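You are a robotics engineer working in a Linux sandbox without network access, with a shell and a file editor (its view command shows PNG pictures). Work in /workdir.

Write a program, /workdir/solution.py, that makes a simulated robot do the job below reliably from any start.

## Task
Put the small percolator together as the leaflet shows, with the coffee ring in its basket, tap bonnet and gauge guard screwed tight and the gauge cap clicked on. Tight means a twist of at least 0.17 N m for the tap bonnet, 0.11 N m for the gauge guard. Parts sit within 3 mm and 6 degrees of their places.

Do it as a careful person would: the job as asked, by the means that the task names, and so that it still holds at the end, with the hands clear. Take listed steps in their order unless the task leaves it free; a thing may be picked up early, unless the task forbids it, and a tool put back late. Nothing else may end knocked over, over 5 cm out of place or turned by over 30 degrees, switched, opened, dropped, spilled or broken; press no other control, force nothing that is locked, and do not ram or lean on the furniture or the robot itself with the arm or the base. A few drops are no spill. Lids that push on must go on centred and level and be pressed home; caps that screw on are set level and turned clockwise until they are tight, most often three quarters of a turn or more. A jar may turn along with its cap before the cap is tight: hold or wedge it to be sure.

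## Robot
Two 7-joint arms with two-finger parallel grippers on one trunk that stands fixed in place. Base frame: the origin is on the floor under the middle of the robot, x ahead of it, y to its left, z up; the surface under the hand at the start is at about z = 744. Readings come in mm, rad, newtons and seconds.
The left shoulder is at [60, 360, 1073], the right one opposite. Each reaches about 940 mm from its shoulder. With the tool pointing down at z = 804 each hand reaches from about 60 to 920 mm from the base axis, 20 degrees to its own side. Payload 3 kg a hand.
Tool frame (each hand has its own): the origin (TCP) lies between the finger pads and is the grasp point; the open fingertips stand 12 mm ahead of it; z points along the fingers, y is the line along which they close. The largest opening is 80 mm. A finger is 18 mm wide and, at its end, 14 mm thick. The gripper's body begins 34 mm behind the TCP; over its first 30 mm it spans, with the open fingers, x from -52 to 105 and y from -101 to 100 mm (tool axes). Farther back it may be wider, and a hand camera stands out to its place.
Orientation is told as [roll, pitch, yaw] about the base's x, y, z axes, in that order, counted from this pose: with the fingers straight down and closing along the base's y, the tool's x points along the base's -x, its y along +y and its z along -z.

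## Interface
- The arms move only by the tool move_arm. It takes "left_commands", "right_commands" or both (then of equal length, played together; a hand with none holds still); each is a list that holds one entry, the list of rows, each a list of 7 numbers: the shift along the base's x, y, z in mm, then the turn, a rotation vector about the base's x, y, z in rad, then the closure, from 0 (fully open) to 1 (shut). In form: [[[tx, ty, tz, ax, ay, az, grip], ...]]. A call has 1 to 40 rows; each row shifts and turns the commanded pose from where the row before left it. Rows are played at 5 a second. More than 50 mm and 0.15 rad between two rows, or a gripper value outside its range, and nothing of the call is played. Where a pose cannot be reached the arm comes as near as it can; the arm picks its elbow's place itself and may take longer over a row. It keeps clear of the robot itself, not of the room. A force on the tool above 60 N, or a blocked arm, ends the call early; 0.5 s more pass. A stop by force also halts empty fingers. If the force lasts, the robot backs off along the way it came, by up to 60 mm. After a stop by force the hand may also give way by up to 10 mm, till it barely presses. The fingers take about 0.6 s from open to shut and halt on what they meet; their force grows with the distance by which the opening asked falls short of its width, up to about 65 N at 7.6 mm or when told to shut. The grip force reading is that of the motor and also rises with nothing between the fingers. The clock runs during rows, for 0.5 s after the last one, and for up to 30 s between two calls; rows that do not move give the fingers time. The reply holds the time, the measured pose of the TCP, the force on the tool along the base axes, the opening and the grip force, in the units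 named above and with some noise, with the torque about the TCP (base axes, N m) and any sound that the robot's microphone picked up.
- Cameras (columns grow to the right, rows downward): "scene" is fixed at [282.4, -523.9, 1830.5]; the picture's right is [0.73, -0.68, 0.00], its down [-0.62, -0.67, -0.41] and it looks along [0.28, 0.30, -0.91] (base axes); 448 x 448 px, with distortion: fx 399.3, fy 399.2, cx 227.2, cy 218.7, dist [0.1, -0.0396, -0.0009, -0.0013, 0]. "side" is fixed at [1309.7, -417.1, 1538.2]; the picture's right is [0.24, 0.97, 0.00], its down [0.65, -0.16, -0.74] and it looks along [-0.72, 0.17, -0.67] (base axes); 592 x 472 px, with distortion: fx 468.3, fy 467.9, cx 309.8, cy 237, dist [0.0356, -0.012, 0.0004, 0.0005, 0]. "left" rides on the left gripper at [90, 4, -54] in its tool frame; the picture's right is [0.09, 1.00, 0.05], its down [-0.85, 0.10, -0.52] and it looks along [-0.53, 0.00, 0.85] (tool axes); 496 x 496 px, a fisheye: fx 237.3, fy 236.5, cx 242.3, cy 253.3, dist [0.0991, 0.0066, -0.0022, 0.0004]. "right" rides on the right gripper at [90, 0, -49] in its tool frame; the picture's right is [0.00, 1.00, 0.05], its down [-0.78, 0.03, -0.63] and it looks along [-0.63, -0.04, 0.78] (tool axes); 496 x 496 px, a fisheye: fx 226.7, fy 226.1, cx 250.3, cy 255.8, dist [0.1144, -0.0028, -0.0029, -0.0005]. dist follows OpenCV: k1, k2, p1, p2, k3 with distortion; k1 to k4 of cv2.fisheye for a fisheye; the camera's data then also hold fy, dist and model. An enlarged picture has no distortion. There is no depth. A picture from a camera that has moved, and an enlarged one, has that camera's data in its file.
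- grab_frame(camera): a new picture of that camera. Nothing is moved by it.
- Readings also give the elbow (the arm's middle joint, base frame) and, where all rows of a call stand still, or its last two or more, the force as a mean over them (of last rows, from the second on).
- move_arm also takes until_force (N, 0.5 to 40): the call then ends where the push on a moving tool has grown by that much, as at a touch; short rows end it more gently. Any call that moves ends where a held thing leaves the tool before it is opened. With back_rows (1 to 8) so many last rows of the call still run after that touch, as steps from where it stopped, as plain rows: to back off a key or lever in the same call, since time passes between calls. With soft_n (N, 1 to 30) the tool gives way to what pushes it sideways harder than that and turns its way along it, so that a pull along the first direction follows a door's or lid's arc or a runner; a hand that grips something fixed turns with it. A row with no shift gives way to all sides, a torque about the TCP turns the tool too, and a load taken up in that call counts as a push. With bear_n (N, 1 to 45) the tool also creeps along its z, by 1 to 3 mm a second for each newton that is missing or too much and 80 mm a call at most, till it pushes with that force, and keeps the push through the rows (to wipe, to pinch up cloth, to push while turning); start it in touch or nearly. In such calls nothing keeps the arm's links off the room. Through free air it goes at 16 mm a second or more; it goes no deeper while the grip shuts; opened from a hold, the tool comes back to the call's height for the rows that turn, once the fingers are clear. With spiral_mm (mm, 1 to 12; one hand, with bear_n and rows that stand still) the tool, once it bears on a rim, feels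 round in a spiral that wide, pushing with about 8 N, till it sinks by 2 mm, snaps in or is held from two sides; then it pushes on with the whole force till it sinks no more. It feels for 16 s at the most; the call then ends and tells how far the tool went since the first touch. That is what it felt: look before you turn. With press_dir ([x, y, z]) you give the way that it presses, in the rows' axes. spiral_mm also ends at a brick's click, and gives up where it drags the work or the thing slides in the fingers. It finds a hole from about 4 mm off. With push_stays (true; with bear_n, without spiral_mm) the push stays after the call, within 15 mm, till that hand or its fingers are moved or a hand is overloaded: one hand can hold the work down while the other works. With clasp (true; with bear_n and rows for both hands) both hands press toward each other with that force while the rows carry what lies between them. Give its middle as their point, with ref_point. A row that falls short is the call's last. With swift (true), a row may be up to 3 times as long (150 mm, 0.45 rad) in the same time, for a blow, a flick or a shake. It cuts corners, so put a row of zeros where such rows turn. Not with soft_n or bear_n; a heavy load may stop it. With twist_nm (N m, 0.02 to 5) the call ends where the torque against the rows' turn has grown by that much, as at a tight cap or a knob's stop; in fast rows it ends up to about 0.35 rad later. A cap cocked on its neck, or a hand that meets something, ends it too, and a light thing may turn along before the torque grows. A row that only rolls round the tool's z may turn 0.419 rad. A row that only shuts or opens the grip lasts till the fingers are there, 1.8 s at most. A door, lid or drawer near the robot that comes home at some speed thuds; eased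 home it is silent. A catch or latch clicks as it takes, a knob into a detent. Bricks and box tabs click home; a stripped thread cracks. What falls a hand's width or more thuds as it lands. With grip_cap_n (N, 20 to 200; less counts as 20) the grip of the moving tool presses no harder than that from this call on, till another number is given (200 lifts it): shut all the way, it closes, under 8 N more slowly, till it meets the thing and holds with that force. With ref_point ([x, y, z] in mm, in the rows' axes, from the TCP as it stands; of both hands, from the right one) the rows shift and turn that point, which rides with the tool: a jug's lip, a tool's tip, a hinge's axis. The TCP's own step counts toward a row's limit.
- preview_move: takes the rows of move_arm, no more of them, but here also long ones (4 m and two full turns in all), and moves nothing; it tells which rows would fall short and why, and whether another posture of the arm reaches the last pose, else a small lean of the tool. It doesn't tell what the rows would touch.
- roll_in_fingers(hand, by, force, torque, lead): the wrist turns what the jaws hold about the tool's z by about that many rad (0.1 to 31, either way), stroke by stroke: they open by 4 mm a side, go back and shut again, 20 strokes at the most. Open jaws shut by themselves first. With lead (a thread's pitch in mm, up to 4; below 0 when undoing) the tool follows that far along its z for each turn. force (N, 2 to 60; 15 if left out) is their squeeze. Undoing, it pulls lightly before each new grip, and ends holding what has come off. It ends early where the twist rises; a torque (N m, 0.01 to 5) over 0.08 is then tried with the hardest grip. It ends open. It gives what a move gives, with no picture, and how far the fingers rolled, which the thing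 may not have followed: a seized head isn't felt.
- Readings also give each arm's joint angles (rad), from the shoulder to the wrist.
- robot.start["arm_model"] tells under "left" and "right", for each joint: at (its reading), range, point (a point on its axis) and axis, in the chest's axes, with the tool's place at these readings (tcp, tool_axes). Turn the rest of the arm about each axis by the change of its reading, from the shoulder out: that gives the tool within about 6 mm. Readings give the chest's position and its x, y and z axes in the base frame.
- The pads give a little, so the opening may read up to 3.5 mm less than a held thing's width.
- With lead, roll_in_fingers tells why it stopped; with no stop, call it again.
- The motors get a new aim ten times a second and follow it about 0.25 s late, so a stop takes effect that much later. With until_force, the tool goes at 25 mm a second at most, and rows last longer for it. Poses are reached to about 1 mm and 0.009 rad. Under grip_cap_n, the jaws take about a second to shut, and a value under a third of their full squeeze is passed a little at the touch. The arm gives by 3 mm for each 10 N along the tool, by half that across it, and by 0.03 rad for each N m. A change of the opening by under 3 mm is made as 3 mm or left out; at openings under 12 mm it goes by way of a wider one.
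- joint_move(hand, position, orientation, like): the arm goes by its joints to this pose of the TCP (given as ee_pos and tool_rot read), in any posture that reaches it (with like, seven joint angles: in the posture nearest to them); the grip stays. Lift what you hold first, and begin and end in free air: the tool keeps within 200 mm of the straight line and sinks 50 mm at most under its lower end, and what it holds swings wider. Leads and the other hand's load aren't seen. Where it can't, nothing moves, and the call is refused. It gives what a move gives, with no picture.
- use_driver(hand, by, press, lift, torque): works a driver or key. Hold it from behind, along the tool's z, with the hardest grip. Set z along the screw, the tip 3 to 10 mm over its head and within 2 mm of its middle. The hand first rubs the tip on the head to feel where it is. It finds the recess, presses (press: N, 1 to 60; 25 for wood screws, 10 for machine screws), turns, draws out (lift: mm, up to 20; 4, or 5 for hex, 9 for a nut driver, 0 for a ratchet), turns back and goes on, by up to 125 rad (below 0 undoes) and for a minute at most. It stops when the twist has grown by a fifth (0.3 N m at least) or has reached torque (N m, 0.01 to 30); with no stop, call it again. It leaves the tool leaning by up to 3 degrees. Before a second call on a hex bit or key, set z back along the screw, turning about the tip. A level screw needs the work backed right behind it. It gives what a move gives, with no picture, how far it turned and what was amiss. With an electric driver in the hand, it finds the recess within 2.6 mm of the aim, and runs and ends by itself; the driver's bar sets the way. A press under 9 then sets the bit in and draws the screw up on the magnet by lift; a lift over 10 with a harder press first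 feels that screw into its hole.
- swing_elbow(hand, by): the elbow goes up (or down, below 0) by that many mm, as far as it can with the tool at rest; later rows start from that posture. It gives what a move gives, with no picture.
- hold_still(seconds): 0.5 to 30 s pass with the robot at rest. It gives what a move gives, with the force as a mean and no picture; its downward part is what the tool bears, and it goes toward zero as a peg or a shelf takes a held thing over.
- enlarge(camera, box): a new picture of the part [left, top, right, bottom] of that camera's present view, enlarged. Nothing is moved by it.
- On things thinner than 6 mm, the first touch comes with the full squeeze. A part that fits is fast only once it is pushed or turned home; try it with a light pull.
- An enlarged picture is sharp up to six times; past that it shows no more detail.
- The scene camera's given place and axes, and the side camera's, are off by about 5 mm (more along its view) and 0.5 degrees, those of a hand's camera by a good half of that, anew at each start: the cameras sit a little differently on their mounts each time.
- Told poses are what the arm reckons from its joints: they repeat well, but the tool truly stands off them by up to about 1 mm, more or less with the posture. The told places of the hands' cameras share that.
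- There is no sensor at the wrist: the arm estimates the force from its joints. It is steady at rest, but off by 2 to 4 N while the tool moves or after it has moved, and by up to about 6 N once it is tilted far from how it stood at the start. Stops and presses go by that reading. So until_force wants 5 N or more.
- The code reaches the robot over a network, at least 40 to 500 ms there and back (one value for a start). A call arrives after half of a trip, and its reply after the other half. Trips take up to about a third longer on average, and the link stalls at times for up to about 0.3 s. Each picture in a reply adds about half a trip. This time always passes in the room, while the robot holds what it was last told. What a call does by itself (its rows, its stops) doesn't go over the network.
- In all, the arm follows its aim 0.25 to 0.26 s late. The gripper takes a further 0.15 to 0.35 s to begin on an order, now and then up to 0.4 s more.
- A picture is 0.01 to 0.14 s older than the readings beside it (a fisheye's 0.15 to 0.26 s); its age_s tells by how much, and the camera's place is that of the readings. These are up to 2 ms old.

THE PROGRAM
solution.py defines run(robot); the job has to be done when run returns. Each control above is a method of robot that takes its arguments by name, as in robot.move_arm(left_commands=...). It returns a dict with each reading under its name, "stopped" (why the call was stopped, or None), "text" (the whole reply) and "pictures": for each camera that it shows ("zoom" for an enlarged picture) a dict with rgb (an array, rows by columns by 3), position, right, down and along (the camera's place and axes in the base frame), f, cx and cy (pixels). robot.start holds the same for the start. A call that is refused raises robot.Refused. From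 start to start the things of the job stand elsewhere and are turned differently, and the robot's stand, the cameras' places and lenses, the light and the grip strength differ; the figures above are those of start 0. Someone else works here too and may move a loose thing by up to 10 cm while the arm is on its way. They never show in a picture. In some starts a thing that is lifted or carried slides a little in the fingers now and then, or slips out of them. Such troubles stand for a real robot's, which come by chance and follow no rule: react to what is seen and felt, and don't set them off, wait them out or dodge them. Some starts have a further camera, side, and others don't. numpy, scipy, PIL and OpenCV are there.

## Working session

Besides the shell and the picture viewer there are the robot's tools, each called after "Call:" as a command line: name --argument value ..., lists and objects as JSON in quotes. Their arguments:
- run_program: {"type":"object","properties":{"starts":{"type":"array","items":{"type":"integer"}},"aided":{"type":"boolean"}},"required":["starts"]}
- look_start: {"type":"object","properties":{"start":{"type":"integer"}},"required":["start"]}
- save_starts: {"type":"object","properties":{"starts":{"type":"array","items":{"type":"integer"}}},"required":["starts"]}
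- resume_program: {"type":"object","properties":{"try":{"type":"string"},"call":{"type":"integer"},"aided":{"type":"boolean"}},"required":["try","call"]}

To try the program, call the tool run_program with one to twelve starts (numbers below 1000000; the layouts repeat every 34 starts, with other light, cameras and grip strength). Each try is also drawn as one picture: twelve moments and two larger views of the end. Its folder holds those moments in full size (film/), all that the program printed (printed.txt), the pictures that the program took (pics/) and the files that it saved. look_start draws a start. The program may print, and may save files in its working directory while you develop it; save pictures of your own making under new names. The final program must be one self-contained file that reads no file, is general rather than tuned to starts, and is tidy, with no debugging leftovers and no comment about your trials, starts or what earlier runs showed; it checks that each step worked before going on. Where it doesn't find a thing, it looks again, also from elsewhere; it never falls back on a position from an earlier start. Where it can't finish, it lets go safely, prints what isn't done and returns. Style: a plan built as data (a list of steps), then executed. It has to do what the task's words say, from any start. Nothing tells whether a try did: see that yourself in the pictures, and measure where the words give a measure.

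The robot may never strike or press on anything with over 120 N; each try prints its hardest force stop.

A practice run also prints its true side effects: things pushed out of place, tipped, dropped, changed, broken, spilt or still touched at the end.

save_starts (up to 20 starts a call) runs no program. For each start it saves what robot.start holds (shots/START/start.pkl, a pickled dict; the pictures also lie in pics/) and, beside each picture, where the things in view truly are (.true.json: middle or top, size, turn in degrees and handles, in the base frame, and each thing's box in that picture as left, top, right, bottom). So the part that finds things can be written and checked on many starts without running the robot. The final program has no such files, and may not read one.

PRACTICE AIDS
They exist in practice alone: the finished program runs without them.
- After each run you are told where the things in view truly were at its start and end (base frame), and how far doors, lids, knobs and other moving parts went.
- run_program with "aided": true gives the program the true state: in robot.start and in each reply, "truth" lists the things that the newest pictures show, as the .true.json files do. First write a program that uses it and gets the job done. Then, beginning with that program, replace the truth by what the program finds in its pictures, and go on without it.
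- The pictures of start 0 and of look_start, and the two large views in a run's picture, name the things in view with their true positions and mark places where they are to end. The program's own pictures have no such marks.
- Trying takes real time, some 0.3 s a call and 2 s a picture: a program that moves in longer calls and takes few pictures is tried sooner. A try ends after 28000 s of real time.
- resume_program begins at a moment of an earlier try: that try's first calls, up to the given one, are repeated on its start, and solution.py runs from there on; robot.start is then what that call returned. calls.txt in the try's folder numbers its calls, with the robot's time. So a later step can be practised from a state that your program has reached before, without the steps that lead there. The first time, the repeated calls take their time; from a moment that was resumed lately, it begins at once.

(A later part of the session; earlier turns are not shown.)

```bash
cd /workdir && cat dev/j_job.py
```

```text
# ---------------------------------------------------------------- the job

THREAD = rad(1050)  # so far the bonnet and the guard turn freely


class Job(Scout):
    def __init__(self, robot):
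        super().__init__(robot)
        self.turned = dict.fromkeys(PARTS, 0.0)

    def approach(self, part):
        """Brings a hand right over the part, looking on the way; tells the move that it is to make."""
        scene, ready, sought = self.scene, None, set()
        for _ in range(8):
            if part.name not in scene.poses and not self.find(part.name, scene.last[part.name], SHOVE + 60):
                raise DeadEnd(f"the {part.name} was not found")
            move = self.planner.move(part)
            if not move and scene.at_seat(part, scene.poses[part.name]):
                raise DeadEnd(f"the {part.name} does not sit right and cannot be reached")
            if not move:
                scene.forget(part.name)
                raise Trouble(f"neither hand can bring the {part.name} to its place")
            hand, take = move.hand, move.take
            D.log(" plan", hand.side, "direct" if move.direct else "RELAY", np.degrees(take.angles).round(), np.degrees(move.put.angles).round(), move.cost)  #D
            if hand is ready and hand.offset(take) < 10:
                return move
            ready, low = None, max(scene.cloud(part.name)[:, 2].max() + 32, scene.table + 80, take.p[2] + 35)
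            if abs(hand.gap - part.width - part.play) > 2:
                hand.open(part.width + part.play)
            for height in [scene.table + CLEAR] * int(low < scene.table + CLEAR - 30) + [low]:
                self.travel(hand, take.shifted((height - take.p[2]) * UP))
                if not self.review(hand, take.p, sought):
                    break
            else:
                hand.first_view = hand.zoom(scene.cloud(part.name))
                if scene.refine(part.name, [hand.first_view], 4, FAINT):
                    ready = hand
                else:
                    scene.forget(part.name)
        raise Trouble(f"no hand got over the {part.name}")

    def square_up(self, hand, part, middle):
        """Turns the open hand round a ring till it faces a flat of its wall, where the fingers shut farthest.

        Held at a corner, the ring jams on the inner finger and falls askew."""
        within, yaws, gaps = hand.aim.shifted(-middle), vec(-3, -1, 1, 3) * pi / 4 / part.flats, []
        for yaw in yaws:
            hand.go(upright(middle, yaw) @ within)
            hand.shut(GRIP)
            gaps.append(hand.gap)
            hand.open(part.width + RELEASE + 2)
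        hand.go(upright(middle, np.angle(-np.exp(1j * part.flats * yaws) @ gaps) / part.flats) @ within)
        hand.zoom(middle + circle(50, 0)); D.log("  FACING", (D.T.get("coffee filter ring", {}).get("yaw", np.nan) - np.degrees(hand.stance.yaw)) % 30 - 15, gaps)  #D

    def take(self, part, move):
        """Goes down and grips the part; tells where it was seen just before."""
        hand, scene, pose = move.hand, self.scene, self.scene.poses[part.name]
        above = move.take.shifted((hand.aim.p[2] - move.take.p[2] - 8) * UP).pose
        hand.play(line(hand.aim, above, 5) + line(above, move.take.pose, 5), until_force=TOUCH)
        if hand.pose.p[2] > move.take.p[2] + 5:
            raise Trouble(f"the hand met something over the {part.name}")
        things, views = scene.things(part.name), [hand.first_view, hand.zoom(scene.cloud(part.name))]
        fit = Fitting(part.shape, pose, views, (1.5, 1.5, 1.5) + (0.03 * fallen(pose),) * 3, things).solve(2.5)
        D.fit("at", part.name, fit, pose, views[1].tool)  #D
        if scene.fit(part.name, fit.pose, views[1:], 1).match < FAINT:
            scene.forget(part.name)
            raise Trouble(f"the {part.name} was not where the hand came down")
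        grasp = pose.into(move.take.p)[2] * UP
        miss = (move.take.p - hand.pose.p + fit.pose.out(grasp) - pose.out(grasp)) * (1, 1, 0)
        if norm(miss) > 1.5:
            hand.shift(miss, 2, until_force=TOUCH)
        if part.flats:
            self.square_up(hand, part, fit.pose.p)
        hand.shut(GRIP)
        held = hand.pose.inverse() @ fit.pose
        hand.part, hand.held = part, held.shifted(vec(0, -held.out(grasp)[1] - part.aside, 0))
        scene.forget(part.name)
        D.log("  shut gap", hand.gap, "miss", miss)  #D
        try:
            hand.refit(things, 0.5)
        except Trouble:
            self.let_go(hand)
            raise
        return fit.pose

    def let_go(self, hand):
        """Opens the fingers and draws them up clear of the part."""
        part, pose = hand.part, hand.pose @ hand.held
        hand.open(part.width + RELEASE)
        hand.part = None
        self.scene.note(part.name, pose)
        hand.shift(max(self.scene.cloud(part.name)[:, 2].max() + 32 - hand.aim.p[2], 25) * UP, 12)

    def set_down(self, hand, planned=None):
        """Sets the held part on a free spot, as near as may be to the planned stance."""
        part, scene = hand.part, self.scene
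        spots = scene.free_spots(part)
        for height in (45, 30):
            stances = self.planner.rests(hand, part, hand.held, scene.relief(), spots)
            if not stances:
                raise Trouble(f"there is no free spot for the {part.name}")
            planned = min(stances, key=lambda stance: stance.cost + (planned is not None and stance.distance(planned)))
            self.travel(hand, planned.shifted(height * UP))
            with suppress(Trouble):
                hand.refit(scene.things(), 1.5)
        hand.play(line(hand.aim, planned.shifted(5 * UP).pose, 5)
                  + line(planned.shifted(5 * UP).pose, planned.shifted(-1.5 * UP).pose, 1.3), until_force=TOUCH)
        self.let_go(hand)

    def fit_pot(self, part, views, reaches, pinned=False):
        """Finds the pot anew, most exactly at the part's seat, or if pinned just how it is turned about that.

        Tells False if it is missing from these views."""
        scene, fit = self.scene, best_of([])
        guess = scene.poses[POT].shifted((scene.table - scene.poses[POT].p[2]) / 2 * UP)
        for reach in reaches:
            doubt = (0.3, 0.3, 0.5, 0, 0, 0.01 * reach) if pinned else (0.7 * reach, 0.7 * reach, 1.0, 0, 0, 0.005 * reach)
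            fit = Fitting(SHAPES[POT], guess, views, doubt, scene.things(POT), scene.seat(part, part.entry)).solve(reach)
            D.fit("pot", POT, fit, scene.poses[POT], views[-1].tool, part.seat + part.entry * UP)  #D
            near = norm(fit.pose.out(part.seat) - guess.out(part.seat)) < 2.5
            if fit.match > (FAINT if near else 0.42) and (near or fit.sight > 0.1):
                scene.note(POT, fit.pose)
                return True
        return fit.sight < 0.1

    def mouth(self, part, views):
        """Where the part enters what it goes onto."""
        scene = self.scene
        if part.onto == POT:
            return scene.seat(part, part.entry).p
        onto, pose = PARTS[part.onto], scene.poses[part.onto]
        doubt = (2, 2, 0.8, 0.004, 0.004, 0) if onto.thread else (0.6, 0.6, 0.8, 0.012, 0.012, 0)
        fit = Fitting(onto.shape, pose, views, doubt, scene.things(onto.name), pose).solve(4)
        D.fit("onto", onto.name, fit, pose, views[-1].tool, (part.entry - onto.home) * UP)  #D
        if fit.match > FAINT:
            scene.note_with_pot(onto.name, fit.pose) if onto.thread else scene.note(onto.name, fit.pose)
        elif onto.thread:
            raise PotGone(f"the {onto.name} is not where it was")
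        return scene.poses[onto.name].out((part.entry - onto.home) * UP)

    def hover(self, hand):
        """The stance in which the held part hangs over its seat, and how far it can go down from there."""
        part = hand.part
        puts = self.planner.puts(hand, part, hand.held, self.planner.room(part))
        for put in sorted(puts, key=lambda put: put.cost + min(2, hand.offset(put) / 20) + hand.offset(put) / 900):
            depth = self.scene.seat(part, part.entry + HOVER).p[2] - (put.pose @ hand.held).p[2]
            hover = put.shifted(depth * UP)
            if hand.offset(hover) < 10 or self.way(hand, hand.stance, hover):
                return hover, depth
        raise Trouble(f"the {part.name} cannot reach its place as it lies in the fingers")

    def line_up(self, hand):
        """Holds the part over its seat and looks at both; tells where it enters and how low its foot can go."""
        part, scene, wide = hand.part, self.scene, hand.part.shape.radius > 40
        hover, _ = self.hover(hand)
        steps = [(part.shape.radius + 8) * level(hover.yaw + swing) for swing in (0, 0.6, -0.6, 1.2, -1.2) if wide]
        asides = [hover.shifted(step + 42 * UP) for step in steps]
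        self.travel(hand, next((aside for aside in asides if self.planner.fits(hand, aside)), hover.shifted(42 * UP)))
        around = scene.seat(part, part.entry).out(np.r_[circle(24, 0), circle(24, -40)])
        hand.refit(scene.things(), 1.2)
        views = [hand.past_part(view) for view in (hand.frame(), hand.zoom(around, 60 * wide + 5))]
        if not self.fit_pot(part, views, (4, 10, 25)):
            raise PotGone("the pot is not where it was")
        hover, depth = self.hover(hand)
        self.travel(hand, hover)
        near = hand.zoom(np.r_[around, (hand.pose @ hand.held).out(part.shape.cloud)], 20 * wide + 4)
        hand.refit(scene.things(), 0.8, near)
        views = views[not wide:] + [hand.past_part(near)]
        self.fit_pot(part, views, (2,))
        mouth = self.mouth(part, views)
        return mouth, mouth[2] + HOVER - depth

    def lower(self, hand, mouth, floor):
        """Lowers the held part upright through the mouth; tells the height of its foot in the pot."""
        part, scene = hand.part, self.scene
        base = mouth[2] - part.entry
        floor += np.interp(floor - base - part.rest, (0.4, 0.6, 8), (-2.5, 0, 1))
        R = attitude(vec(hand.stance.yaw, *righting(hand.held)))
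        centre = scene.seat(part, 0).p if part.onto == "pump stem" else mouth
        heights = [mouth[2] + HOVER] * 2
        while heights[-1] > floor:
            slow = heights[-1] > mouth[2] - 22 or heights[-1] < max(floor, base + part.inside * part.push) + 12
            heights.append(max(floor, heights[-1] - (1.5 if slow else 5)))
        shares = np.interp(heights, (mouth[2] - 45, mouth[2] - 15), (1, 0))
        poses = [Pose(vec(*(mouth + share * (centre - mouth))[:2], height) - R @ hand.held.p, R)
                 for share, height in zip(shares, heights)]
        hand.play(line(hand.aim, poses[0], 3) + poses[1:], until_force=TOUCH)
        D.log("  lowered to", (hand.pose @ hand.held).p[2] - base, "floor", floor - base, "off", ((hand.pose @ hand.held).p - mouth)[:2], "F", hand.reading("ft_force"))  #D
        hand.refit(scene.things(), 0.6)
        D.truly(part)  #D
        return (hand.pose @ hand.held).p[2] - base

    def twist_in(self, hand):
        """Works the held part home by turning it to and fro; a straight push would tip the pot."""
        part, foot, (low, high) = hand.part, (hand.pose @ hand.held).p, self.planner.leeway(hand)
        depth, within = foot[2] - self.scene.seat(part, part.home - 3).p[2], hand.aim.shifted(-foot)
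        yaws = np.r_[span(0, high, 0.135), span(high, low, 0.135), span(low, 0, 0.135)][1:]
        count = ceil(depth / (4.4 * (high - low))) * len(yaws)
        hand.shut(FIRM_GRIP)
        hand.play([upright(foot - depth * min(1, k / count) * UP, yaws[k % len(yaws)]) @ within
                   for k in range(count + len(yaws))], until_force=13)
        D.log("  twisted", (hand.pose @ hand.held).out(32 * UP), "to", (hand.pose @ hand.held).p[2] - self.scene.poses[POT].p[2], "F", hand.reading("ft_force"), "gap", hand.gap); hand.zoom((hand.pose @ hand.held).out(part.shape.cloud), 20); D.truly(part)  #D

    def press(self, hand):
        """Presses the held part harder and harder, till it clicks or sinks no more."""
        part, before = hand.part, np.inf
        for force in (18, 28, 36, 44, 51):
            hand.bear(force)
            short = (hand.pose @ hand.held).p[2] - self.scene.seat(part, part.home).p[2]
            D.log("  pressed", force, "short", short, "F", hand.reading("ft_force"), "gap", hand.gap)  #D
            if hand.clicked if part.click else short < 2.5 and force > 30 and before - short < 0.8:
                break
            before = short
        hand.shift((hand.pose.p[2] - hand.aim.p[2] - 1) * UP, 7)

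    def seat(self, hand):
        """Lets go of a part that has found its way in, after bringing it home if it takes a push."""
        if hand.part.push:
            self.twist_in(hand) if hand.part.soft else self.press(hand)
        self.let_go(hand)

    def insert(self, hand):
        part = hand.part
        for peck in ((0, 0), (-1.1, 0), (1.1, 0), (0, -0.9), (0, 0.9), (-2.2, 0), (2.2, 0)):
            mouth, floor = self.line_up(hand)
            height = self.lower(hand, upright(mouth, hand.stance.yaw).out(vec(*peck, 0)), floor)
            if height < part.inside:
                return self.seat(hand)
            D.log("  BLOCKED", height)  #D
            hand.shift((part.entry + HOVER - height) * UP, 6)
        raise Trouble(f"the {part.name} did not go in")

    def inspect(self, hand, part, height):
        """Looks from where the hand is, and in doubt from higher up, whether the part sits at this height."""
        scene, shape, views = self.scene, part.shape, []
        doubt = (3, 3, 0.6) if part.aside else (0.6, 0.6, 2.5)
        for rise in (0, 45):
            if rise:
                hand.shift(rise * UP)
            cloud = scene.seat(part, height).out(np.r_[shape.cloud, circle(22, -25), circle(22, part.entry - height)])
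            views += [hand.zoom(cloud)] + ([hand.frame()] if part.seat is AXIS else [])
            scene.note(part.name, scene.seat(part, height))
            self.fit_pot(part, views, (2,))
            seat = scene.seat(part, height)
            fit = best_of(Fitting(shape, seat @ upright(lift * UP, 2 * pi * k / shape.spins), views,
                                  doubt + (0.015, 0.015, 0.4 * (shape.spins > 1)), scene.things(part.name)).solve(4)
                          for lift in span(0, (part.entry - height) * bool(rise), 9) for k in range(shape.spins))
            off = seat.into(fit.pose.out(shape.middle)) - shape.middle
            D.fit("inspect", part.name, fit, seat); D.log("  off", off, np.degrees(fit.pose.lean)); D.truly(part)  #D
            if fit.match > (FAINT if rise else 0.42) and norm(off) < (part.slack if rise else 2.8) and fit.pose.lean < rad(5.5):
                scene.note(part.name, fit.pose)
                if norm(off) > 3:
                    print(f"Not quite done: the {part.name} lies {norm(off):.0f} mm off its place, out of the fingers' reach.")
                return True
        if fit.match > SEEN:
            scene.note(part.name, fit.pose)
        else:
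            scene.forget(part.name)
        return False

    def recover(self):
        """Gets both hands empty and up into free air."""
        for hand in self.hands:
            if part := hand.part:
                self.scene.last[part.name] = hand.pose.p
                hand.play([hand.aim] * 3)
                if hand.gap < EMPTY:
                    hand.part = None
                elif self.scene.depth(part, hand.pose @ hand.held) < part.inside:
                    self.let_go(hand)
            if hand.aim.p[2] < self.scene.table + HIGH - 40:
                hand.shift(40 * UP, 10)
            if hand.part:
                self.set_down(hand)

    def fit(self, name):
        """Takes a part to its seat, trying anew till it is seen to sit there."""
        part, scene, reason, tries = PARTS[name], self.scene, "it did not sit right", 0
        self.planner.failed.clear()
        for hand in self.hands:
            hand.clicked = False
        for _ in range(10):
            try:
                self.recover() if any(hand.part for hand in self.hands) else None
                move = self.approach(part)
                hand, wedged = move.hand, part.push and scene.depth(part) < part.inside
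                self.take(part, move)
                if wedged:
                    self.seat(hand)
                else:
                    hand.follow([hand.stance.shifted(height * UP) for height in (4, 10, 18, 30)])
                    if not move.direct:
                        self.set_down(hand, move.put)
                        continue
                    self.insert(hand)
                tries += 1
                if self.inspect(hand, part, part.rest) and (
                        any(hand.clicked for hand in self.hands) if part.click
                        else not part.push or tries > 2 or scene.depth(part) < part.home + 1.8):
                    return scene.seated.append(name)
                D.log("  NOT SEATED")  #D
            except DeadEnd:
                raise
            except Trouble as trouble:
                reason = trouble
                D.log("  TROUBLE", trouble)  #D
                self.planner.failed += [hand.stance for hand in self.hands]
                with suppress(Trouble):
                    self.recover()
                if isinstance(trouble, PotGone):
                    self.find_pot([], SHOVE)
        raise DeadEnd(reason)

    def straighten(self, part, pivot):
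        """Grips a part that leans in its seat, rights it about this point of it and works it home again."""
        move = self.approach(part)
        hand, seen = move.hand, self.take(part, move)
        pose = hand.pose @ hand.held
        hand.shut(FIRM_GRIP)
        hand.go(Pose(seen.out(pivot), turn(np.cross(pose.axis, UP))) @ hand.aim.shifted(-pose.out(pivot)), 0.7)
        self.seat(hand)

    def plumb(self, name):
        """Looks from above whether a part that can lean in its seat stands straight, and straightens it if not."""
        part, scene, pivot, tried = PARTS[name], self.scene, 10 * UP, []
        for limit in np.radians([3, 4, 5, 5.5]):
            views = [self.visit(scene.poses[name].p, CLEAR + 50, tried).zoom(scene.cloud(name), 12)]
            self.fit_pot(part, views, (3,))
            seat = scene.seat(part, part.home)
            fit = Fitting(part.shape, seat, views, (0.2, 0.2, 0.4, 0.06, 0.06, 0), scene.things(name), seat.shifted(pivot)).solve(4)
            D.fit("plumb", name, fit, seat); D.truly(part)  #D
            if fit.match > FAINT:
                scene.note(name, fit.pose)
                if fit.pose.lean < limit:
                    return
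                with suppress(Trouble):
                    self.straighten(part, pivot)
                self.recover()
                scene.note(name, seat)
                tried.clear()
        print(f"Not quite done: the {name} is not seen to stand straight.")

    def centre(self, hand, part, views):
        """Looks where a part on its thread stands now; the pot has gone with it, and may have turned."""
        scene, pose, spins = self.scene, self.scene.poses[part.name], part.shape.spins
        views.append(hand.zoom(scene.cloud(part.name)))
        fit = best_of(Fitting(part.shape, upright(pose.p, 2 * pi * k / spins), views[-2:], (2, 2, 1, 0, 0, 0.3 * (spins > 1)),
                              scene.things(part.name)).solve(4) for k in range(spins))
        D.fit("centre", part.name, fit, pose, hand.pose, part.bite * UP); D.truly(part)  #D
        if fit.match < FAINT:
            raise Trouble(f"the {part.name} is not seen on its thread")
        scene.note_with_pot(part.name, fit.pose)
        if norm((fit.pose.p - pose.p)[:2]) > 1.2 or len(views) == 1 and self.turned[part.name] > THREAD:
            self.fit_pot(part, [hand.frame()], (12,), pinned=True)
            scene.note(part.name, fit.pose)

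    def turn_on(self, part, twist):
        """Turns a part by long and light strokes, at last by short and firm ones, till it bears well over this twist."""
        scene, views = self.scene, []
        hand, stance, sweep = self.planner.sweep(part)
        within, clear = scene.seat(part, part.home).inverse() @ stance.pose, (part.shape.height - part.bite + 25) * UP

        def arc(first, last, step):
            foot = Pose(scene.poses[part.name].p, scene.poses[POT].R)
            return [foot @ upright(AXIS, -yaw) @ within for yaw in span(first, last, step)]

        hand.open(part.width + part.play - 2)
        self.travel(hand, stance.shifted(clear + part.thread * UP))
        self.centre(hand, part, views)
        hand.go(arc(0, 0, 1)[0], 5, until_force=TOUCH)
        if hand.pose.p[2] > arc(0, 0, 1)[0].p[2] + 5:
            raise Trouble(f"the hand met something over the {part.name}")
        self.centre(hand, part, views)
        grip, borne, felt = 28, 0, 0.0
        for count in range(ceil(THREAD / sweep) + 28):
            left = THREAD - self.turned[part.name]
            light = left > rad(15) and felt < 0.12
            angle = min(sweep, left if light else rad(15 if felt < 0.12 else 7))
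            stroke = arc(0, angle, 0.14 if light else 0.05)
            hand.shut(LIGHT_GRIP if light else grip, stroke[1:] + stroke[-1:] * 2)
            loaded, pushed, gripped = hand.reading("ft_torque")[2], hand.reading("ft_force"), hand.gap > part.width - 5
            hand.open(part.width + part.play - 2)
            felt = (loaded - hand.reading("ft_torque")[2]) * gripped
            D.log("  stroke", round(np.degrees(angle)), "grip", grip * (not light), "F", pushed - hand.reading("ft_force"), "T", loaded, "twist", felt)  #D
            self.turned[part.name] += angle * gripped
            borne += felt > twist + 0.1
            if borne == 2:
                hand.shift(clear, 12)
                self.centre(hand, part, [])
                return hand
            grip = min(grip + 6 * (0.1 < felt < twist + 0.13), 50)
            look = count % 3 == 0 or not light or norm((pushed - hand.reading("ft_force"))[:2]) > 3
            if look:
                self.centre(hand, part, views := [])
            back = arc(angle, 0, 0.145)
            hand.play(line(hand.aim, back[0], 5) + back[1:])
            if look and light:
                self.centre(hand, part, views)
                hand.go(arc(0, 0, 1)[0])
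        raise DeadEnd(f"the {part.name} did not get tight")

    def screw(self, name, twist):
        """Screws a part tight, and makes sure that it sits at its place then."""
        part, reason = PARTS[name], "it did not screw down"
        for _ in range(3):
            try:
                if self.inspect(self.turn_on(part, twist), part, part.home):
                    return
            except DeadEnd:
                raise
            except Trouble as trouble:
                reason = trouble
                D.log("  TROUBLE", trouble)  #D
                self.recover()
            self.scene.note(name, self.scene.seat(part, np.interp(self.turned[name], (0, THREAD), (part.rest, part.home))))
            self.find_pot([], 40)
        raise DeadEnd(reason)

    def withdraw(self):
        """Lets go safely and takes both hands clear."""
        with suppress(Trouble):
            self.recover()
        for hand in self.hands:
            with suppress(Trouble):
                self.park(hand)


PLAN = [
    ("survey",),
    ("fit", "pump stem"),
    ("fit", "stem spring"),
    ("fit", "basket"),
    ("fit", "coffee ring"),
    ("fit", "spreader plate"),
    ("fit", "lid"),
    ("fit", "seat cup"),
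    ("plumb", "seat cup"),
    ("fit", "tap spring"),
    ("fit", "bonnet"),
    ("screw", "bonnet", 0.17),
    ("fit", "gauge guard"),
    ("screw", "gauge guard", 0.11),
    ("fit", "sight tube"),
    ("fit", "gauge cap"),
]


def run(robot):
    robot = D.wrap(robot)  #D
    job = Job(robot)
    for index, (action, *details) in enumerate(PLAN):
        try:
            D.log("STEP", action, *details); D.dump(job, PLAN[index])  #D
            getattr(job, action)(*details)
        except Trouble as trouble:
            print(f"Stopped: {trouble}. Not done: " + ", ".join(" ".join(step[:2]) for step in PLAN[index:]))
            break
    job.withdraw()
```

Call:
run_program --starts '[18,19,22,23,24,26,30,32,33,61,62,63]' --aided true

```text
start 18: the program ran to its end; ended at 986 s after 629 calls; force stops 0; side effects: none; picture: runs/040_start18/film.png
truly, at the start (base frame, mm): pump stem middle [757.0, 156.0, 826.0], turned 112.0 degrees; stem spring middle [607.0, 302.0, 759.0], turned -150.0 degrees; coffee basket middle [709.0, 289.0, 776.0], turned 103.0 degrees; coffee filter ring middle [516.0, -355.0, 760.0], turned -59.0 degrees; spreader plate middle [604.0, 180.0, 759.0], turned 44.0 degrees; percolator lid middle [645.0, -439.0, 775.0], turned -22.0 degrees; tap seat cup middle [693.0, 169.0, 770.0], turned -52.0 degrees; tap spring middle [492.0, 239.0, 754.0], turned -29.0 degrees; sight tube middle [601.0, -295.0, 815.0], turned -4.0 degrees; tap bonnet middle [542.0, 348.0, 769.0], turned 25.0 degrees; gauge guard middle [687.0, -295.0, 814.0], turned 111.0 degrees; gauge cap middle [479.0, -473.0, 763.0], turned -161.0 degrees; small percolator middle [621.0, -86.0, 860.0], turned -143.0 degrees; basket tray middle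 [665.0, 239.0, 753.0], turned -89.0 degrees; lid tray middle [592.0, -399.0, 759.0], turned -87.0 degrees
truly, at the end (base frame, mm): stem spring middle [633.0, -101.0, 888.0], turned -157.0 degrees; coffee basket middle [634.0, -101.0, 921.0], turned 98.0 degrees; coffee filter ring middle [636.0, -96.0, 908.0], turned -15.0 degrees; spreader plate middle [634.0, -101.0, 947.0], turned 32.0 degrees; percolator lid middle [634.0, -99.0, 988.0], turned -28.0 degrees; tap spring middle [565.0, 10.0, 844.0], turned -94.0 degrees; sight tube middle [516.0, -84.0, 901.0], turned -3.0 degrees; tap bonnet middle [564.0, 10.0, 864.0], turned 71.0 degrees; gauge guard middle [516.0, -84.0, 892.0], turned 111.0 degrees; gauge cap middle [516.0, -84.0, 958.0], turned -160.0 degrees
Not quite done: the coffee ring lies 6 mm off its place, out of the fingers' reach.

start 19: the program ran to its end; ended at 903 s after 558 calls; force stops 0; side effects: none; picture: runs/040_start19/film.png
truly, at the start (base frame, mm): pump stem middle [794.0, 68.0, 812.0], turned 96.0 degrees; stem spring middle [738.0, -5.0, 745.0], turned 95.0 degrees; coffee basket middle [714.0, 171.0, 761.0], turned -76.0 degrees; coffee filter ring middle [606.0, -471.0, 746.0], turned -18.0 degrees; spreader plate middle [626.0, 31.0, 745.0], turned 170.0 degrees; percolator lid middle [745.0, -563.0, 760.0], turned -177.0 degrees; tap seat cup middle [831.0, 208.0, 752.0], turned 95.0 degrees; tap spring middle [603.0, 160.0, 744.0], turned 128.0 degrees; sight tube middle [679.0, -417.0, 800.0], turned -16.0 degrees; tap bonnet middle [552.0, 179.0, 765.0], turned -104.0 degrees; gauge guard middle [778.0, -407.0, 799.0], turned 105.0 degrees; gauge cap middle [602.0, -615.0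, 749.0], turned -76.0 degrees; basket tray middle [673.0, 102.0, 739.0], turned -85.0 degrees; small percolator middle [678.0, -182.0, 845.0], turned -111.0 degrees
truly, at the end (base frame, mm): pump stem middle [698.0, -189.0, 870.0], turned 91.0 degrees; coffee basket middle [699.0, -189.0, 906.0], turned -137.0 degrees; coffee filter ring middle [698.0, -184.0, 893.0], turned -19.0 degrees; spreader plate middle [699.0, -189.0, 932.0], turned 165.0 degrees; percolator lid middle [699.0, -188.0, 973.0], turned -180.0 degrees; tap seat cup middle [583.0, -131.0, 826.0], turned 72.0 degrees; tap spring middle [582.0, -131.0, 830.0], turned -117.0 degrees; sight tube middle [588.0, -236.0, 886.0], turned -16.0 degrees; tap bonnet middle [583.0, -131.0, 850.0], turned -96.0 degrees; gauge guard middle [589.0, -236.0, 877.0], turned 104.0 degrees; gauge cap middle [589.0, -236.0, 944.0], turned -76.0 degrees
Not quite done: the coffee ring lies 7 mm off its place, out of the fingers' reach.

start 22: the program ran to its end; ended at 1129 s after 673 calls; force stops 0; side effects: none; picture: runs/040_start22/film.png
truly, at the start (base frame, mm): pump stem middle [781.0, 60.0, 821.0], turned -171.0 degrees; stem spring middle [805.0, 129.0, 754.0], turned 28.0 degrees; coffee basket middle [741.0, 214.0, 770.0], turned 80.0 degrees; coffee filter ring middle [598.0, -367.0, 755.0], turned 43.0 degrees; spreader plate middle [633.0, 105.0, 754.0], turned -127.0 degrees; percolator lid middle [717.0, -459.0, 769.0], turned -63.0 degrees; tap seat cup middle [589.0, 268.0, 765.0], turned 50.0 degrees; tap spring middle [716.0, 308.0, 749.0], turned 135.0 degrees; sight tube middle [686.0, -344.0, 809.0], turned 18.0 degrees; tap bonnet middle [579.0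, 224.0, 774.0], turned 154.0 degrees; gauge guard middle [770.0, -328.0, 808.0], turned -53.0 degrees; gauge cap middle [573.0, -504.0, 758.0], turned 13.0 degrees; small percolator middle [788.0, -128.0, 854.0], turned -107.0 degrees; basket tray middle [689.0, 144.0, 748.0], turned -89.0 degrees; lid tray middle [670.0, -427.0, 754.0], turned -91.0 degrees
truly, at the end (base frame, mm): pump stem middle [820.0, -134.0, 879.0], turned -146.0 degrees; stem spring middle [820.0, -133.0, 883.0], turned 19.0 degrees; coffee basket middle [820.0, -134.0, 915.0], turned 78.0 degrees; coffee filter ring middle [820.0, -134.0, 903.0], turned 40.0 degrees; spreader plate middle [820.0, -133.0, 942.0], turned -131.0 degrees; percolator lid middle [820.0, -134.0, 983.0], turned -59.0 degrees; tap seat cup middle [699.0, -88.0, 835.0], turned 35.0 degrees; sight tube middle [716.0, -192.0, 895.0], turned 18.0 degrees; tap bonnet middle [699.0, -88.0, 859.0], turned 150.0 degrees; gauge guard middle [717.0, -192.0, 887.0], turned -60.0 degrees; gauge cap middle [717.0, -192.0, 953.0], turned 16.0 degrees

start 23: the program ran to its end; ended at 988 s after 558 calls; force stops 0; side effects: none; picture: runs/040_start23/film.png
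truly, at the start (base frame, mm): pump stem middle [740.0, -135.0, 825.0], turned 157.0 degrees; stem spring middle [587.0, 108.0, 758.0], turned 169.0 degrees; coffee basket middle [733.0, -1.0, 775.0], turned -95.0 degrees; coffee filter ring middle [494.0, -482.0, 759.0], turned 161.0 degrees; spreader plate middle [607.0, -81.0, 758.0], turned 40.0 degrees; percolator lid middle [594.0, -607.0, 774.0], turned 42.0 degrees; tap seat cup middle [621.0, 19.0, 769.0], turned 76.0 degrees; tap spring middle [741.0, 122.0, 753.0], turned -45.0 degrees; sight tube middle [610.0, -474.0, 814.0], turned -150.0 degrees; tap bonnet middle [579.0, 43.0, 766.0], turned 54.0 degrees; gauge guard middle [679.0, -490.0, 813.0], turned -38.0 degrees; gauge cap middle [432.0, -584.0, 762.0], turned 73.0 degrees; small percolator middle [643.0, -303.0, 859.0], turned -103.0 degrees; basket tray middle [667.0, -35.0, 752.0], turned -100.0 degrees; lid tray middle [559.0, -566.0, 758.0], turned -103.0 degrees
truly, at the end (base frame, mm): pump stem middle [664.0, -308.0, 883.0], turned 154.0 degrees; stem spring middle [665.0, -309.0, 887.0], turned 176.0 degrees; coffee basket middle [665.0, -308.0, 920.0], turned -96.0 degrees; coffee filter ring middle [664.0, -308.0, 907.0], turned 43.0 degrees; spreader plate middle [665.0, -308.0, 946.0], turned 39.0 degrees; percolator lid middle [664.0, -307.0, 987.0], turned 39.0 degrees; tap seat cup middle [539.0, -272.0, 839.0], turned 18.0 degrees; tap spring middle [540.0, -273.0, 843.0], turned -109.0 degrees; sight tube middle [564.0, -376.0, 900.0], turned -150.0 degrees; tap bonnet middle [539.0, -273.0, 863.0], turned 117.0 degrees; gauge guard middle [565.0, -375.0, 891.0], turned -68.0 degrees; gauge cap middle [565.0, -375.0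, 958.0], turned 88.0 degrees; lid tray middle [559.0, -566.0, 758.0], turned -103.0 degrees

start 24: the program ran to its end; ended at 959 s after 587 calls; force stops 0; side effects: none; picture: runs/040_start24/film.png
truly, at the start (base frame, mm): pump stem middle [693.0, 259.0, 828.0], turned -13.0 degrees; stem spring middle [629.0, 221.0, 761.0], turned -78.0 degrees; coffee basket middle [621.0, 376.0, 777.0], turned 115.0 degrees; coffee filter ring middle [615.0, -205.0, 762.0], turned -53.0 degrees; spreader plate middle [540.0, 238.0, 761.0], turned 36.0 degrees; percolator lid middle [745.0, -280.0, 776.0], turned 52.0 degrees; tap seat cup middle [426.0, 441.0, 768.0], turned 118.0 degrees; tap spring middle [636.0, 266.0, 760.0], turned -76.0 degrees; sight tube middle [710.0, -152.0, 816.0], turned -24.0 degrees; tap bonnet middle [471.0, 337.0, 769.0], turned 100.0 degrees; gauge guard middle [776.0, -129.0, 815.0], turned -143.0 degrees; gauge cap middle [610.0, -304.0, 765.0], turned -170.0 degrees; small percolator middle [722.0, 57.0, 861.0], turned -103.0 degrees; basket tray middle [581.0, 312.0, 755.0], turned -72.0 degrees; lid tray middle [713.0, -256.0, 761.0], turned -72.0 degrees
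truly, at the end (base frame, mm): pump stem middle [734.0, 46.0, 886.0], turned -16.0 degrees; stem spring middle [734.0, 46.0, 890.0], turned -76.0 degrees; coffee basket middle [734.0, 46.0, 922.0], turned 103.0 degrees; coffee filter ring middle [734.0, 45.0, 910.0], turned -72.0 degrees; spreader plate middle [734.0, 46.0, 949.0], turned 25.0 degrees; percolator lid middle [733.0, 47.0, 989.0], turned 36.0 degrees; tap seat cup middle [616.0, 99.0, 842.0], turned -136.0 degrees; tap spring middle [616.0, 99.0, 846.0], turned -87.0 degrees; sight tube middle [626.0, -6.0, 902.0], turned -22.0 degrees; tap bonnet middle [615.0, 99.0, 866.0], turned 98.0 degrees; gauge guard middle [627.0, -6.0, 893.0], turned 169.0 degrees; gauge cap middle [627.0, -6.0, 960.0], turned -170.0 degrees

start 26: the program ran to its end; ended at 1120 s after 695 calls; force stops 0; side effects: none; picture: runs/040_start26/film.png
truly, at the start (base frame, mm): pump stem middle [812.0, -19.0, 821.0], turned 158.0 degrees; stem spring middle [736.0, -49.0, 754.0], turned -162.0 degrees; coffee basket middle [769.0, 106.0, 770.0], turned 137.0 degrees; coffee filter ring middle [508.0, -477.0, 755.0], turned -104.0 degrees; spreader plate middle [658.0, -1.0, 754.0], turned -172.0 degrees; percolator lid middle [652.0, -586.0, 769.0], turned 111.0 degrees; tap seat cup middle [661.0, 157.0, 765.0], turned -169.0 degrees; tap spring middle [611.0, 224.0, 749.0], turned 35.0 degrees; sight tube middle [633.0, -441.0, 809.0], turned -166.0 degrees; tap bonnet middle [632.0, 117.0, 774.0], turned -32.0 degrees; gauge guard middle [680.0, -442.0, 808.0], turned 161.0 degrees; gauge cap middle [483.0, -624.0, 758.0], turned -16.0 degrees; basket tray middle [717.0, 60.0, 748.0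], turned -86.0 degrees; small percolator middle [667.0, -240.0, 854.0], turned -131.0 degrees; lid tray middle [594.0, -554.0, 754.0], turned -82.0 degrees
truly, at the end (base frame, mm): pump stem middle [676.0, -256.0, 879.0], turned 162.0 degrees; stem spring middle [677.0, -256.0, 883.0], turned -142.0 degrees; coffee basket middle [676.0, -257.0, 915.0], turned 129.0 degrees; coffee filter ring middle [676.0, -256.0, 903.0], turned -58.0 degrees; spreader plate middle [676.0, -257.0, 942.0], turned -170.0 degrees; percolator lid middle [676.0, -255.0, 982.0], turned 111.0 degrees; tap seat cup middle [576.0, -174.0, 835.0], turned 172.0 degrees; tap spring middle [575.0, -174.0, 839.0], turned 95.0 degrees; sight tube middle [559.0, -277.0, 895.0], turned -167.0 degrees; tap bonnet middle [576.0, -173.0, 859.0], turned -63.0 degrees; gauge guard middle [559.0, -277.0, 886.0], turned 132.0 degrees; gauge cap middle [559.0, -277.0, 953.0], turned -15.0 degrees; lid tray middle [594.0, -553.0, 754.0], turned -83.0 degrees

start 30: the program ran to its end; ended at 1120 s after 589 calls; force stops 0; side effects: none; picture: runs/040_start30/film.png
truly, at the start (base frame, mm): pump stem middle [790.0, -76.0, 816.0], turned 97.0 degrees; stem spring middle [732.0, -79.0, 749.0], turned -129.0 degrees; coffee basket middle [749.0, 72.0, 766.0], turned -86.0 degrees; coffee filter ring middle [547.0, -441.0, 750.0], turned 171.0 degrees; spreader plate middle [639.0, -76.0, 749.0], turned -6.0 degrees; percolator lid middle [622.0, -587.0, 765.0], turned 70.0 degrees; tap seat cup middle [726.0, 225.0, 756.0], turned 12.0 degrees; tap spring middle [746.0, -48.0, 748.0], turned 174.0 degrees; sight tube middle [667.0, -453.0, 805.0], turned 50.0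 degrees; tap bonnet middle [582.0, 38.0, 769.0], turned -84.0 degrees; gauge guard middle [734.0, -474.0, 804.0], turned 25.0 degrees; gauge cap middle [472.0, -575.0, 753.0], turned -48.0 degrees; basket tray middle [692.0, -1.0, 743.0], turned -84.0 degrees; small percolator middle [710.0, -280.0, 850.0], turned -99.0 degrees
truly, at the end (base frame, mm): pump stem middle [738.0, -285.0, 874.0], turned 93.0 degrees; stem spring middle [739.0, -285.0, 878.0], turned -118.0 degrees; coffee basket middle [738.0, -284.0, 911.0], turned -84.0 degrees; coffee filter ring middle [739.0, -285.0, 898.0], turned -168.0 degrees; spreader plate middle [738.0, -283.0, 937.0], turned -8.0 degrees; percolator lid middle [738.0, -285.0, 978.0], turned 67.0 degrees; tap seat cup middle [610.0, -260.0, 831.0], turned 8.0 degrees; tap spring middle [610.0, -260.0, 835.0], turned -144.0 degrees; sight tube middle [645.0, -360.0, 891.0], turned 50.0 degrees; tap bonnet middle [610.0, -259.0, 854.0], turned -116.0 degrees; gauge guard middle [645.0, -359.0, 882.0], turned 27.0 degrees; gauge cap middle [645.0, -359.0, 949.0], turned -36.0 degrees

start 32: the program ran to its end; ended at 1567 s after 948 calls; force stops 0; side effects: none; picture: runs/040_start32/film.png
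truly, at the start (base frame, mm): pump stem middle [584.0, 100.0, 828.0], turned -160.0 degrees; stem spring middle [607.0, 163.0, 761.0], turned 4.0 degrees; coffee basket middle [592.0, 272.0, 777.0], turned -50.0 degrees; coffee filter ring middle [436.0, -298.0, 762.0], turned -69.0 degrees; spreader plate middle [472.0, 188.0, 761.0], turned 149.0 degrees; percolator lid middle [539.0, -420.0, 776.0], turned -107.0 degrees; tap seat cup middle [560.0, 162.0, 772.0], turned -166.0 degrees; tap spring middle [447.0, 368.0, 760.0], turned 103.0 degrees; sight tube middle [528.0, -303.0, 816.0], turned 122.0 degrees; tap bonnet middle [456.0, 322.0, 781.0], turned 51.0 degrees; gauge guard middle [601.0, -288.0, 815.0], turned -122.0 degrees; gauge cap middle [377.0, -488.0, 765.0], turned -136.0 degrees; small percolator middle [535.0, -71.0, 861.0], turned -85.0 degrees; lid tray middle [498.0, -384.0, 761.0], turned -92.0 degrees; basket tray middle [538.0, 226.0, 755.0], turned -98.0 degrees
truly, at the end (base frame, mm): pump stem middle [561.0, -69.0, 886.0], turned -159.0 degrees; stem spring middle [562.0, -69.0, 890.0], turned -6.0 degrees; coffee basket middle [561.0, -69.0, 922.0], turned -51.0 degrees; coffee filter ring middle [562.0, -70.0, 910.0], turned -105.0 degrees; spreader plate middle [562.0, -69.0, 949.0], turned 149.0 degrees; percolator lid middle [561.0, -69.0, 990.0], turned -106.0 degrees; tap seat cup middle [432.0, -84.0, 842.0], turned 179.0 degrees; tap spring middle [433.0, -84.0, 846.0], turned 57.0 degrees; sight tube middle [495.0, -169.0, 903.0], turned 121.0 degrees; tap bonnet middle [432.0, -83.0, 866.0], turned -158.0 degrees; gauge guard middle [495.0, -168.0, 894.0], turned -121.0 degrees; gauge cap middle [495.0, -168.0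, 960.0], turned -120.0 degrees

start 33: the program ran to its end; ended at 853 s after 548 calls; force stops 0; side effects: none; picture: runs/040_start33/film.png
truly, at the start (base frame, mm): pump stem middle [727.0, 65.0, 811.0], turned 164.0 degrees; stem spring middle [674.0, 90.0, 744.0], turned 54.0 degrees; coffee basket middle [710.0, 207.0, 761.0], turned -18.0 degrees; coffee filter ring middle [640.0, -357.0, 745.0], turned 146.0 degrees; spreader plate middle [574.0, 108.0, 744.0], turned -54.0 degrees; percolator lid middle [766.0, -466.0, 760.0], turned 51.0 degrees; tap seat cup middle [539.0, 267.0, 755.0], turned 17.0 degrees; tap spring middle [794.0, 185.0, 739.0], turned -179.0 degrees; sight tube middle [725.0, -343.0, 800.0], turned -122.0 degrees; tap bonnet middle [606.0, 223.0, 752.0], turned 16.0 degrees; gauge guard middle [809.0, -321.0, 799.0], turned 48.0 degrees; gauge cap middle [600.0, -504.0, 748.0], turned 80.0 degrees; small percolator middle [701.0, -141.0, 845.0], turned -87.0 degrees; basket tray middle [640.0, 154.0, 738.0], turned -92.0 degrees; lid tray middle [709.0, -422.0, 744.0], turned -90.0 degrees
truly, at the end (base frame, mm): pump stem middle [731.0, -173.0, 869.0], turned 144.0 degrees; stem spring middle [731.0, -172.0, 873.0], turned 39.0 degrees; coffee basket middle [731.0, -173.0, 906.0], turned -38.0 degrees; coffee filter ring middle [732.0, -173.0, 893.0], turned 117.0 degrees; spreader plate middle [731.0, -172.0, 932.0], turned -74.0 degrees; percolator lid middle [730.0, -172.0, 973.0], turned 32.0 degrees; tap seat cup middle [607.0, -135.0, 826.0], turned 51.0 degrees; sight tube middle [632.0, -238.0, 886.0], turned -122.0 degrees; tap bonnet middle [607.0, -135.0, 849.0], turned 130.0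 degrees; gauge guard middle [632.0, -237.0, 877.0], turned 19.0 degrees; gauge cap middle [632.0, -237.0, 944.0], turned 77.0 degrees

start 61: the program ran to its end; ended at 992 s after 576 calls; force stops 0; side effects: none; picture: runs/040_start61/film.png
truly, at the start (base frame, mm): pump stem middle [791.0, -124.0, 816.0], turned 77.0 degrees; stem spring middle [734.0, -123.0, 749.0], turned -73.0 degrees; coffee basket middle [783.0, 23.0, 765.0], turned -119.0 degrees; coffee filter ring middle [586.0, -509.0, 750.0], turned -162.0 degrees; spreader plate middle [664.0, -62.0, 749.0], turned -128.0 degrees; percolator lid middle [651.0, -654.0, 764.0], turned -3.0 degrees; tap seat cup middle [628.0, 105.0, 760.0], turned 5.0 degrees; tap spring middle [692.0, 22.0, 748.0], turned -28.0 degrees; sight tube middle [677.0, -540.0, 804.0], turned 86.0 degrees; tap bonnet middle [651.0, 71.0, 769.0], turned -15.0 degrees; gauge guard middle [763.0, -558.0, 803.0], turned -108.0 degrees; gauge cap middle [506.0, -581.0, 753.0], turned -45.0 degrees; small percolator middle [749.0, -297.0, 849.0], turned -147.0 degrees; basket tray middle [721.0, -23.0, 743.0], turned -102.0 degrees; lid tray middle [627.0, -597.0, 749.0], turned -119.0 degrees
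truly, at the end (base frame, mm): pump stem middle [759.0, -319.0, 874.0], turned 74.0 degrees; stem spring middle [758.0, -318.0, 878.0], turned -82.0 degrees; coffee basket middle [759.0, -319.0, 910.0], turned -129.0 degrees; coffee filter ring middle [760.0, -320.0, 898.0], turned -150.0 degrees; spreader plate middle [760.0, -320.0, 937.0], turned -131.0 degrees; percolator lid middle [760.0, -318.0, 978.0], turned -4.0 degrees; tap seat cup middle [694.0, -206.0, 830.0], turned -138.0 degrees; tap spring middle [694.0, -206.0, 834.0], turned -166.0 degrees; sight tube middle [641.0, -298.0, 890.0], turned 86.0 degrees; tap bonnet middle [694.0, -206.0, 854.0], turned -93.0 degrees; gauge guard middle [641.0, -298.0, 882.0], turned -108.0 degrees; gauge cap middle [641.0, -298.0, 948.0], turned -45.0 degrees

start 62: the program ran to its end; ended at 1591 s after 800 calls; force stops 0; side effects: none; picture: runs/040_start62/film.png
truly, at the start (base frame, mm): pump stem middle [619.0, 128.0, 814.0], turned 40.0 degrees; stem spring middle [574.0, 154.0, 747.0], turned 178.0 degrees; coffee basket middle [572.0, 271.0, 764.0], turned 34.0 degrees; coffee filter ring middle [565.0, -329.0, 748.0], turned -119.0 degrees; spreader plate middle [462.0, 164.0, 747.0], turned -52.0 degrees; percolator lid middle [681.0, -459.0, 763.0], turned 64.0 degrees; tap seat cup middle [448.0, 286.0, 758.0], turned -147.0 degrees; tap spring middle [572.0, 370.0, 742.0], turned -171.0 degrees; sight tube middle [681.0, -301.0, 803.0], turned 167.0 degrees; tap bonnet middle [405.0, 268.0, 767.0], turned 149.0 degrees; gauge guard middle [737.0, -323.0, 802.0], turned 52.0 degrees; gauge cap middle [512.0, -448.0, 751.0], turned -128.0 degrees; small percolator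 middle [631.0, -81.0, 848.0], turned -127.0 degrees; basket tray middle [525.0, 208.0, 741.0], turned -87.0 degrees; percolator leaflet middle [852.0, 200.0, 868.0], turned -82.0 degrees; lid tray middle [629.0, -413.0, 747.0], turned -95.0 degrees
truly, at the end (base frame, mm): pump stem middle [656.0, -99.0, 872.0], turned 47.0 degrees; stem spring middle [657.0, -100.0, 876.0], turned -170.0 degrees; coffee basket middle [656.0, -99.0, 909.0], turned 45.0 degrees; coffee filter ring middle [656.0, -98.0, 896.0], turned -157.0 degrees; spreader plate middle [656.0, -99.0, 935.0], turned -45.0 degrees; percolator lid middle [656.0, -100.0, 976.0], turned 71.0 degrees; tap seat cup middle [543.0, -36.0, 828.0], turned -40.0 degrees; sight tube middle [545.0, -140.0, 889.0], turned 167.0 degrees; tap bonnet middle [543.0, -35.0, 852.0], turned -84.0 degrees; gauge guard middle [545.0, -141.0, 880.0], turned 60.0 degrees; gauge cap middle [545.0, -141.0, 946.0], turned -133.0 degrees

start 63: the program ran to its end; ended at 371 s after 213 calls; force stops 0; side effects: none; picture: runs/040_start63/film.png
truly, at the start (base frame, mm): pump stem middle [800.0, -126.0, 823.0], turned 124.0 degrees; stem spring middle [714.0, -186.0, 756.0], turned 3.0 degrees; coffee basket middle [785.0, -5.0, 772.0], turned 70.0 degrees; coffee filter ring middle [472.0, -596.0, 757.0], turned -122.0 degrees; spreader plate middle [633.0, -85.0, 756.0], turned -111.0 degrees; percolator lid middle [599.0, -681.0, 771.0], turned 119.0 degrees; tap seat cup middle [671.0, 48.0, 767.0], turned -138.0 degrees; tap spring middle [602.0, 0.0, 755.0], turned 131.0 degrees; sight tube middle [560.0, -561.0, 811.0], turned -34.0 degrees; tap bonnet middle [628.0, 59.0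, 764.0], turned -54.0 degrees; gauge guard middle [670.0, -553.0, 810.0], turned -95.0 degrees; gauge cap middle [420.0, -765.0, 760.0], turned 63.0 degrees; small percolator middle [637.0, -356.0, 856.0], turned -111.0 degrees; lid tray middle [544.0, -662.0, 756.0], turned -92.0 degrees
truly, at the end (base frame, mm): pump stem middle [663.0, -365.0, 881.0], turned 125.0 degrees; stem spring middle [662.0, -364.0, 885.0], turned -5.0 degrees; coffee basket middle [662.0, -364.0, 917.0], turned 73.0 degrees; coffee filter ring middle [658.0, -359.0, 905.0], turned -133.0 degrees; spreader plate middle [633.0, -85.0, 756.0], turned -111.0 degrees; percolator lid middle [599.0, -681.0, 771.0], turned 119.0 degrees; tap seat cup middle [671.0, 48.0, 767.0], turned -138.0 degrees; tap spring middle [602.0, 0.0, 755.0], turned 131.0 degrees; sight tube middle [560.0, -561.0, 811.0], turned -34.0 degrees; tap bonnet middle [628.0, 59.0, 764.0], turned -54.0 degrees; gauge guard middle [670.0, -553.0, 810.0], turned -95.0 degrees; gauge cap middle [420.0, -765.0, 760.0], turned 63.0 degrees; lid tray middle [544.0, -662.0, 756.0], turned -92.0 degrees
Stopped: the coffee ring does not sit right and cannot be reached. Not done: fit coffee ring, fit spreader plate, fit lid, fit seat cup, plumb seat cup, fit tap spring, fit bonnet, screw bonnet, fit gauge guard, screw gauge guard, fit sight tube, fit gauge cap
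```

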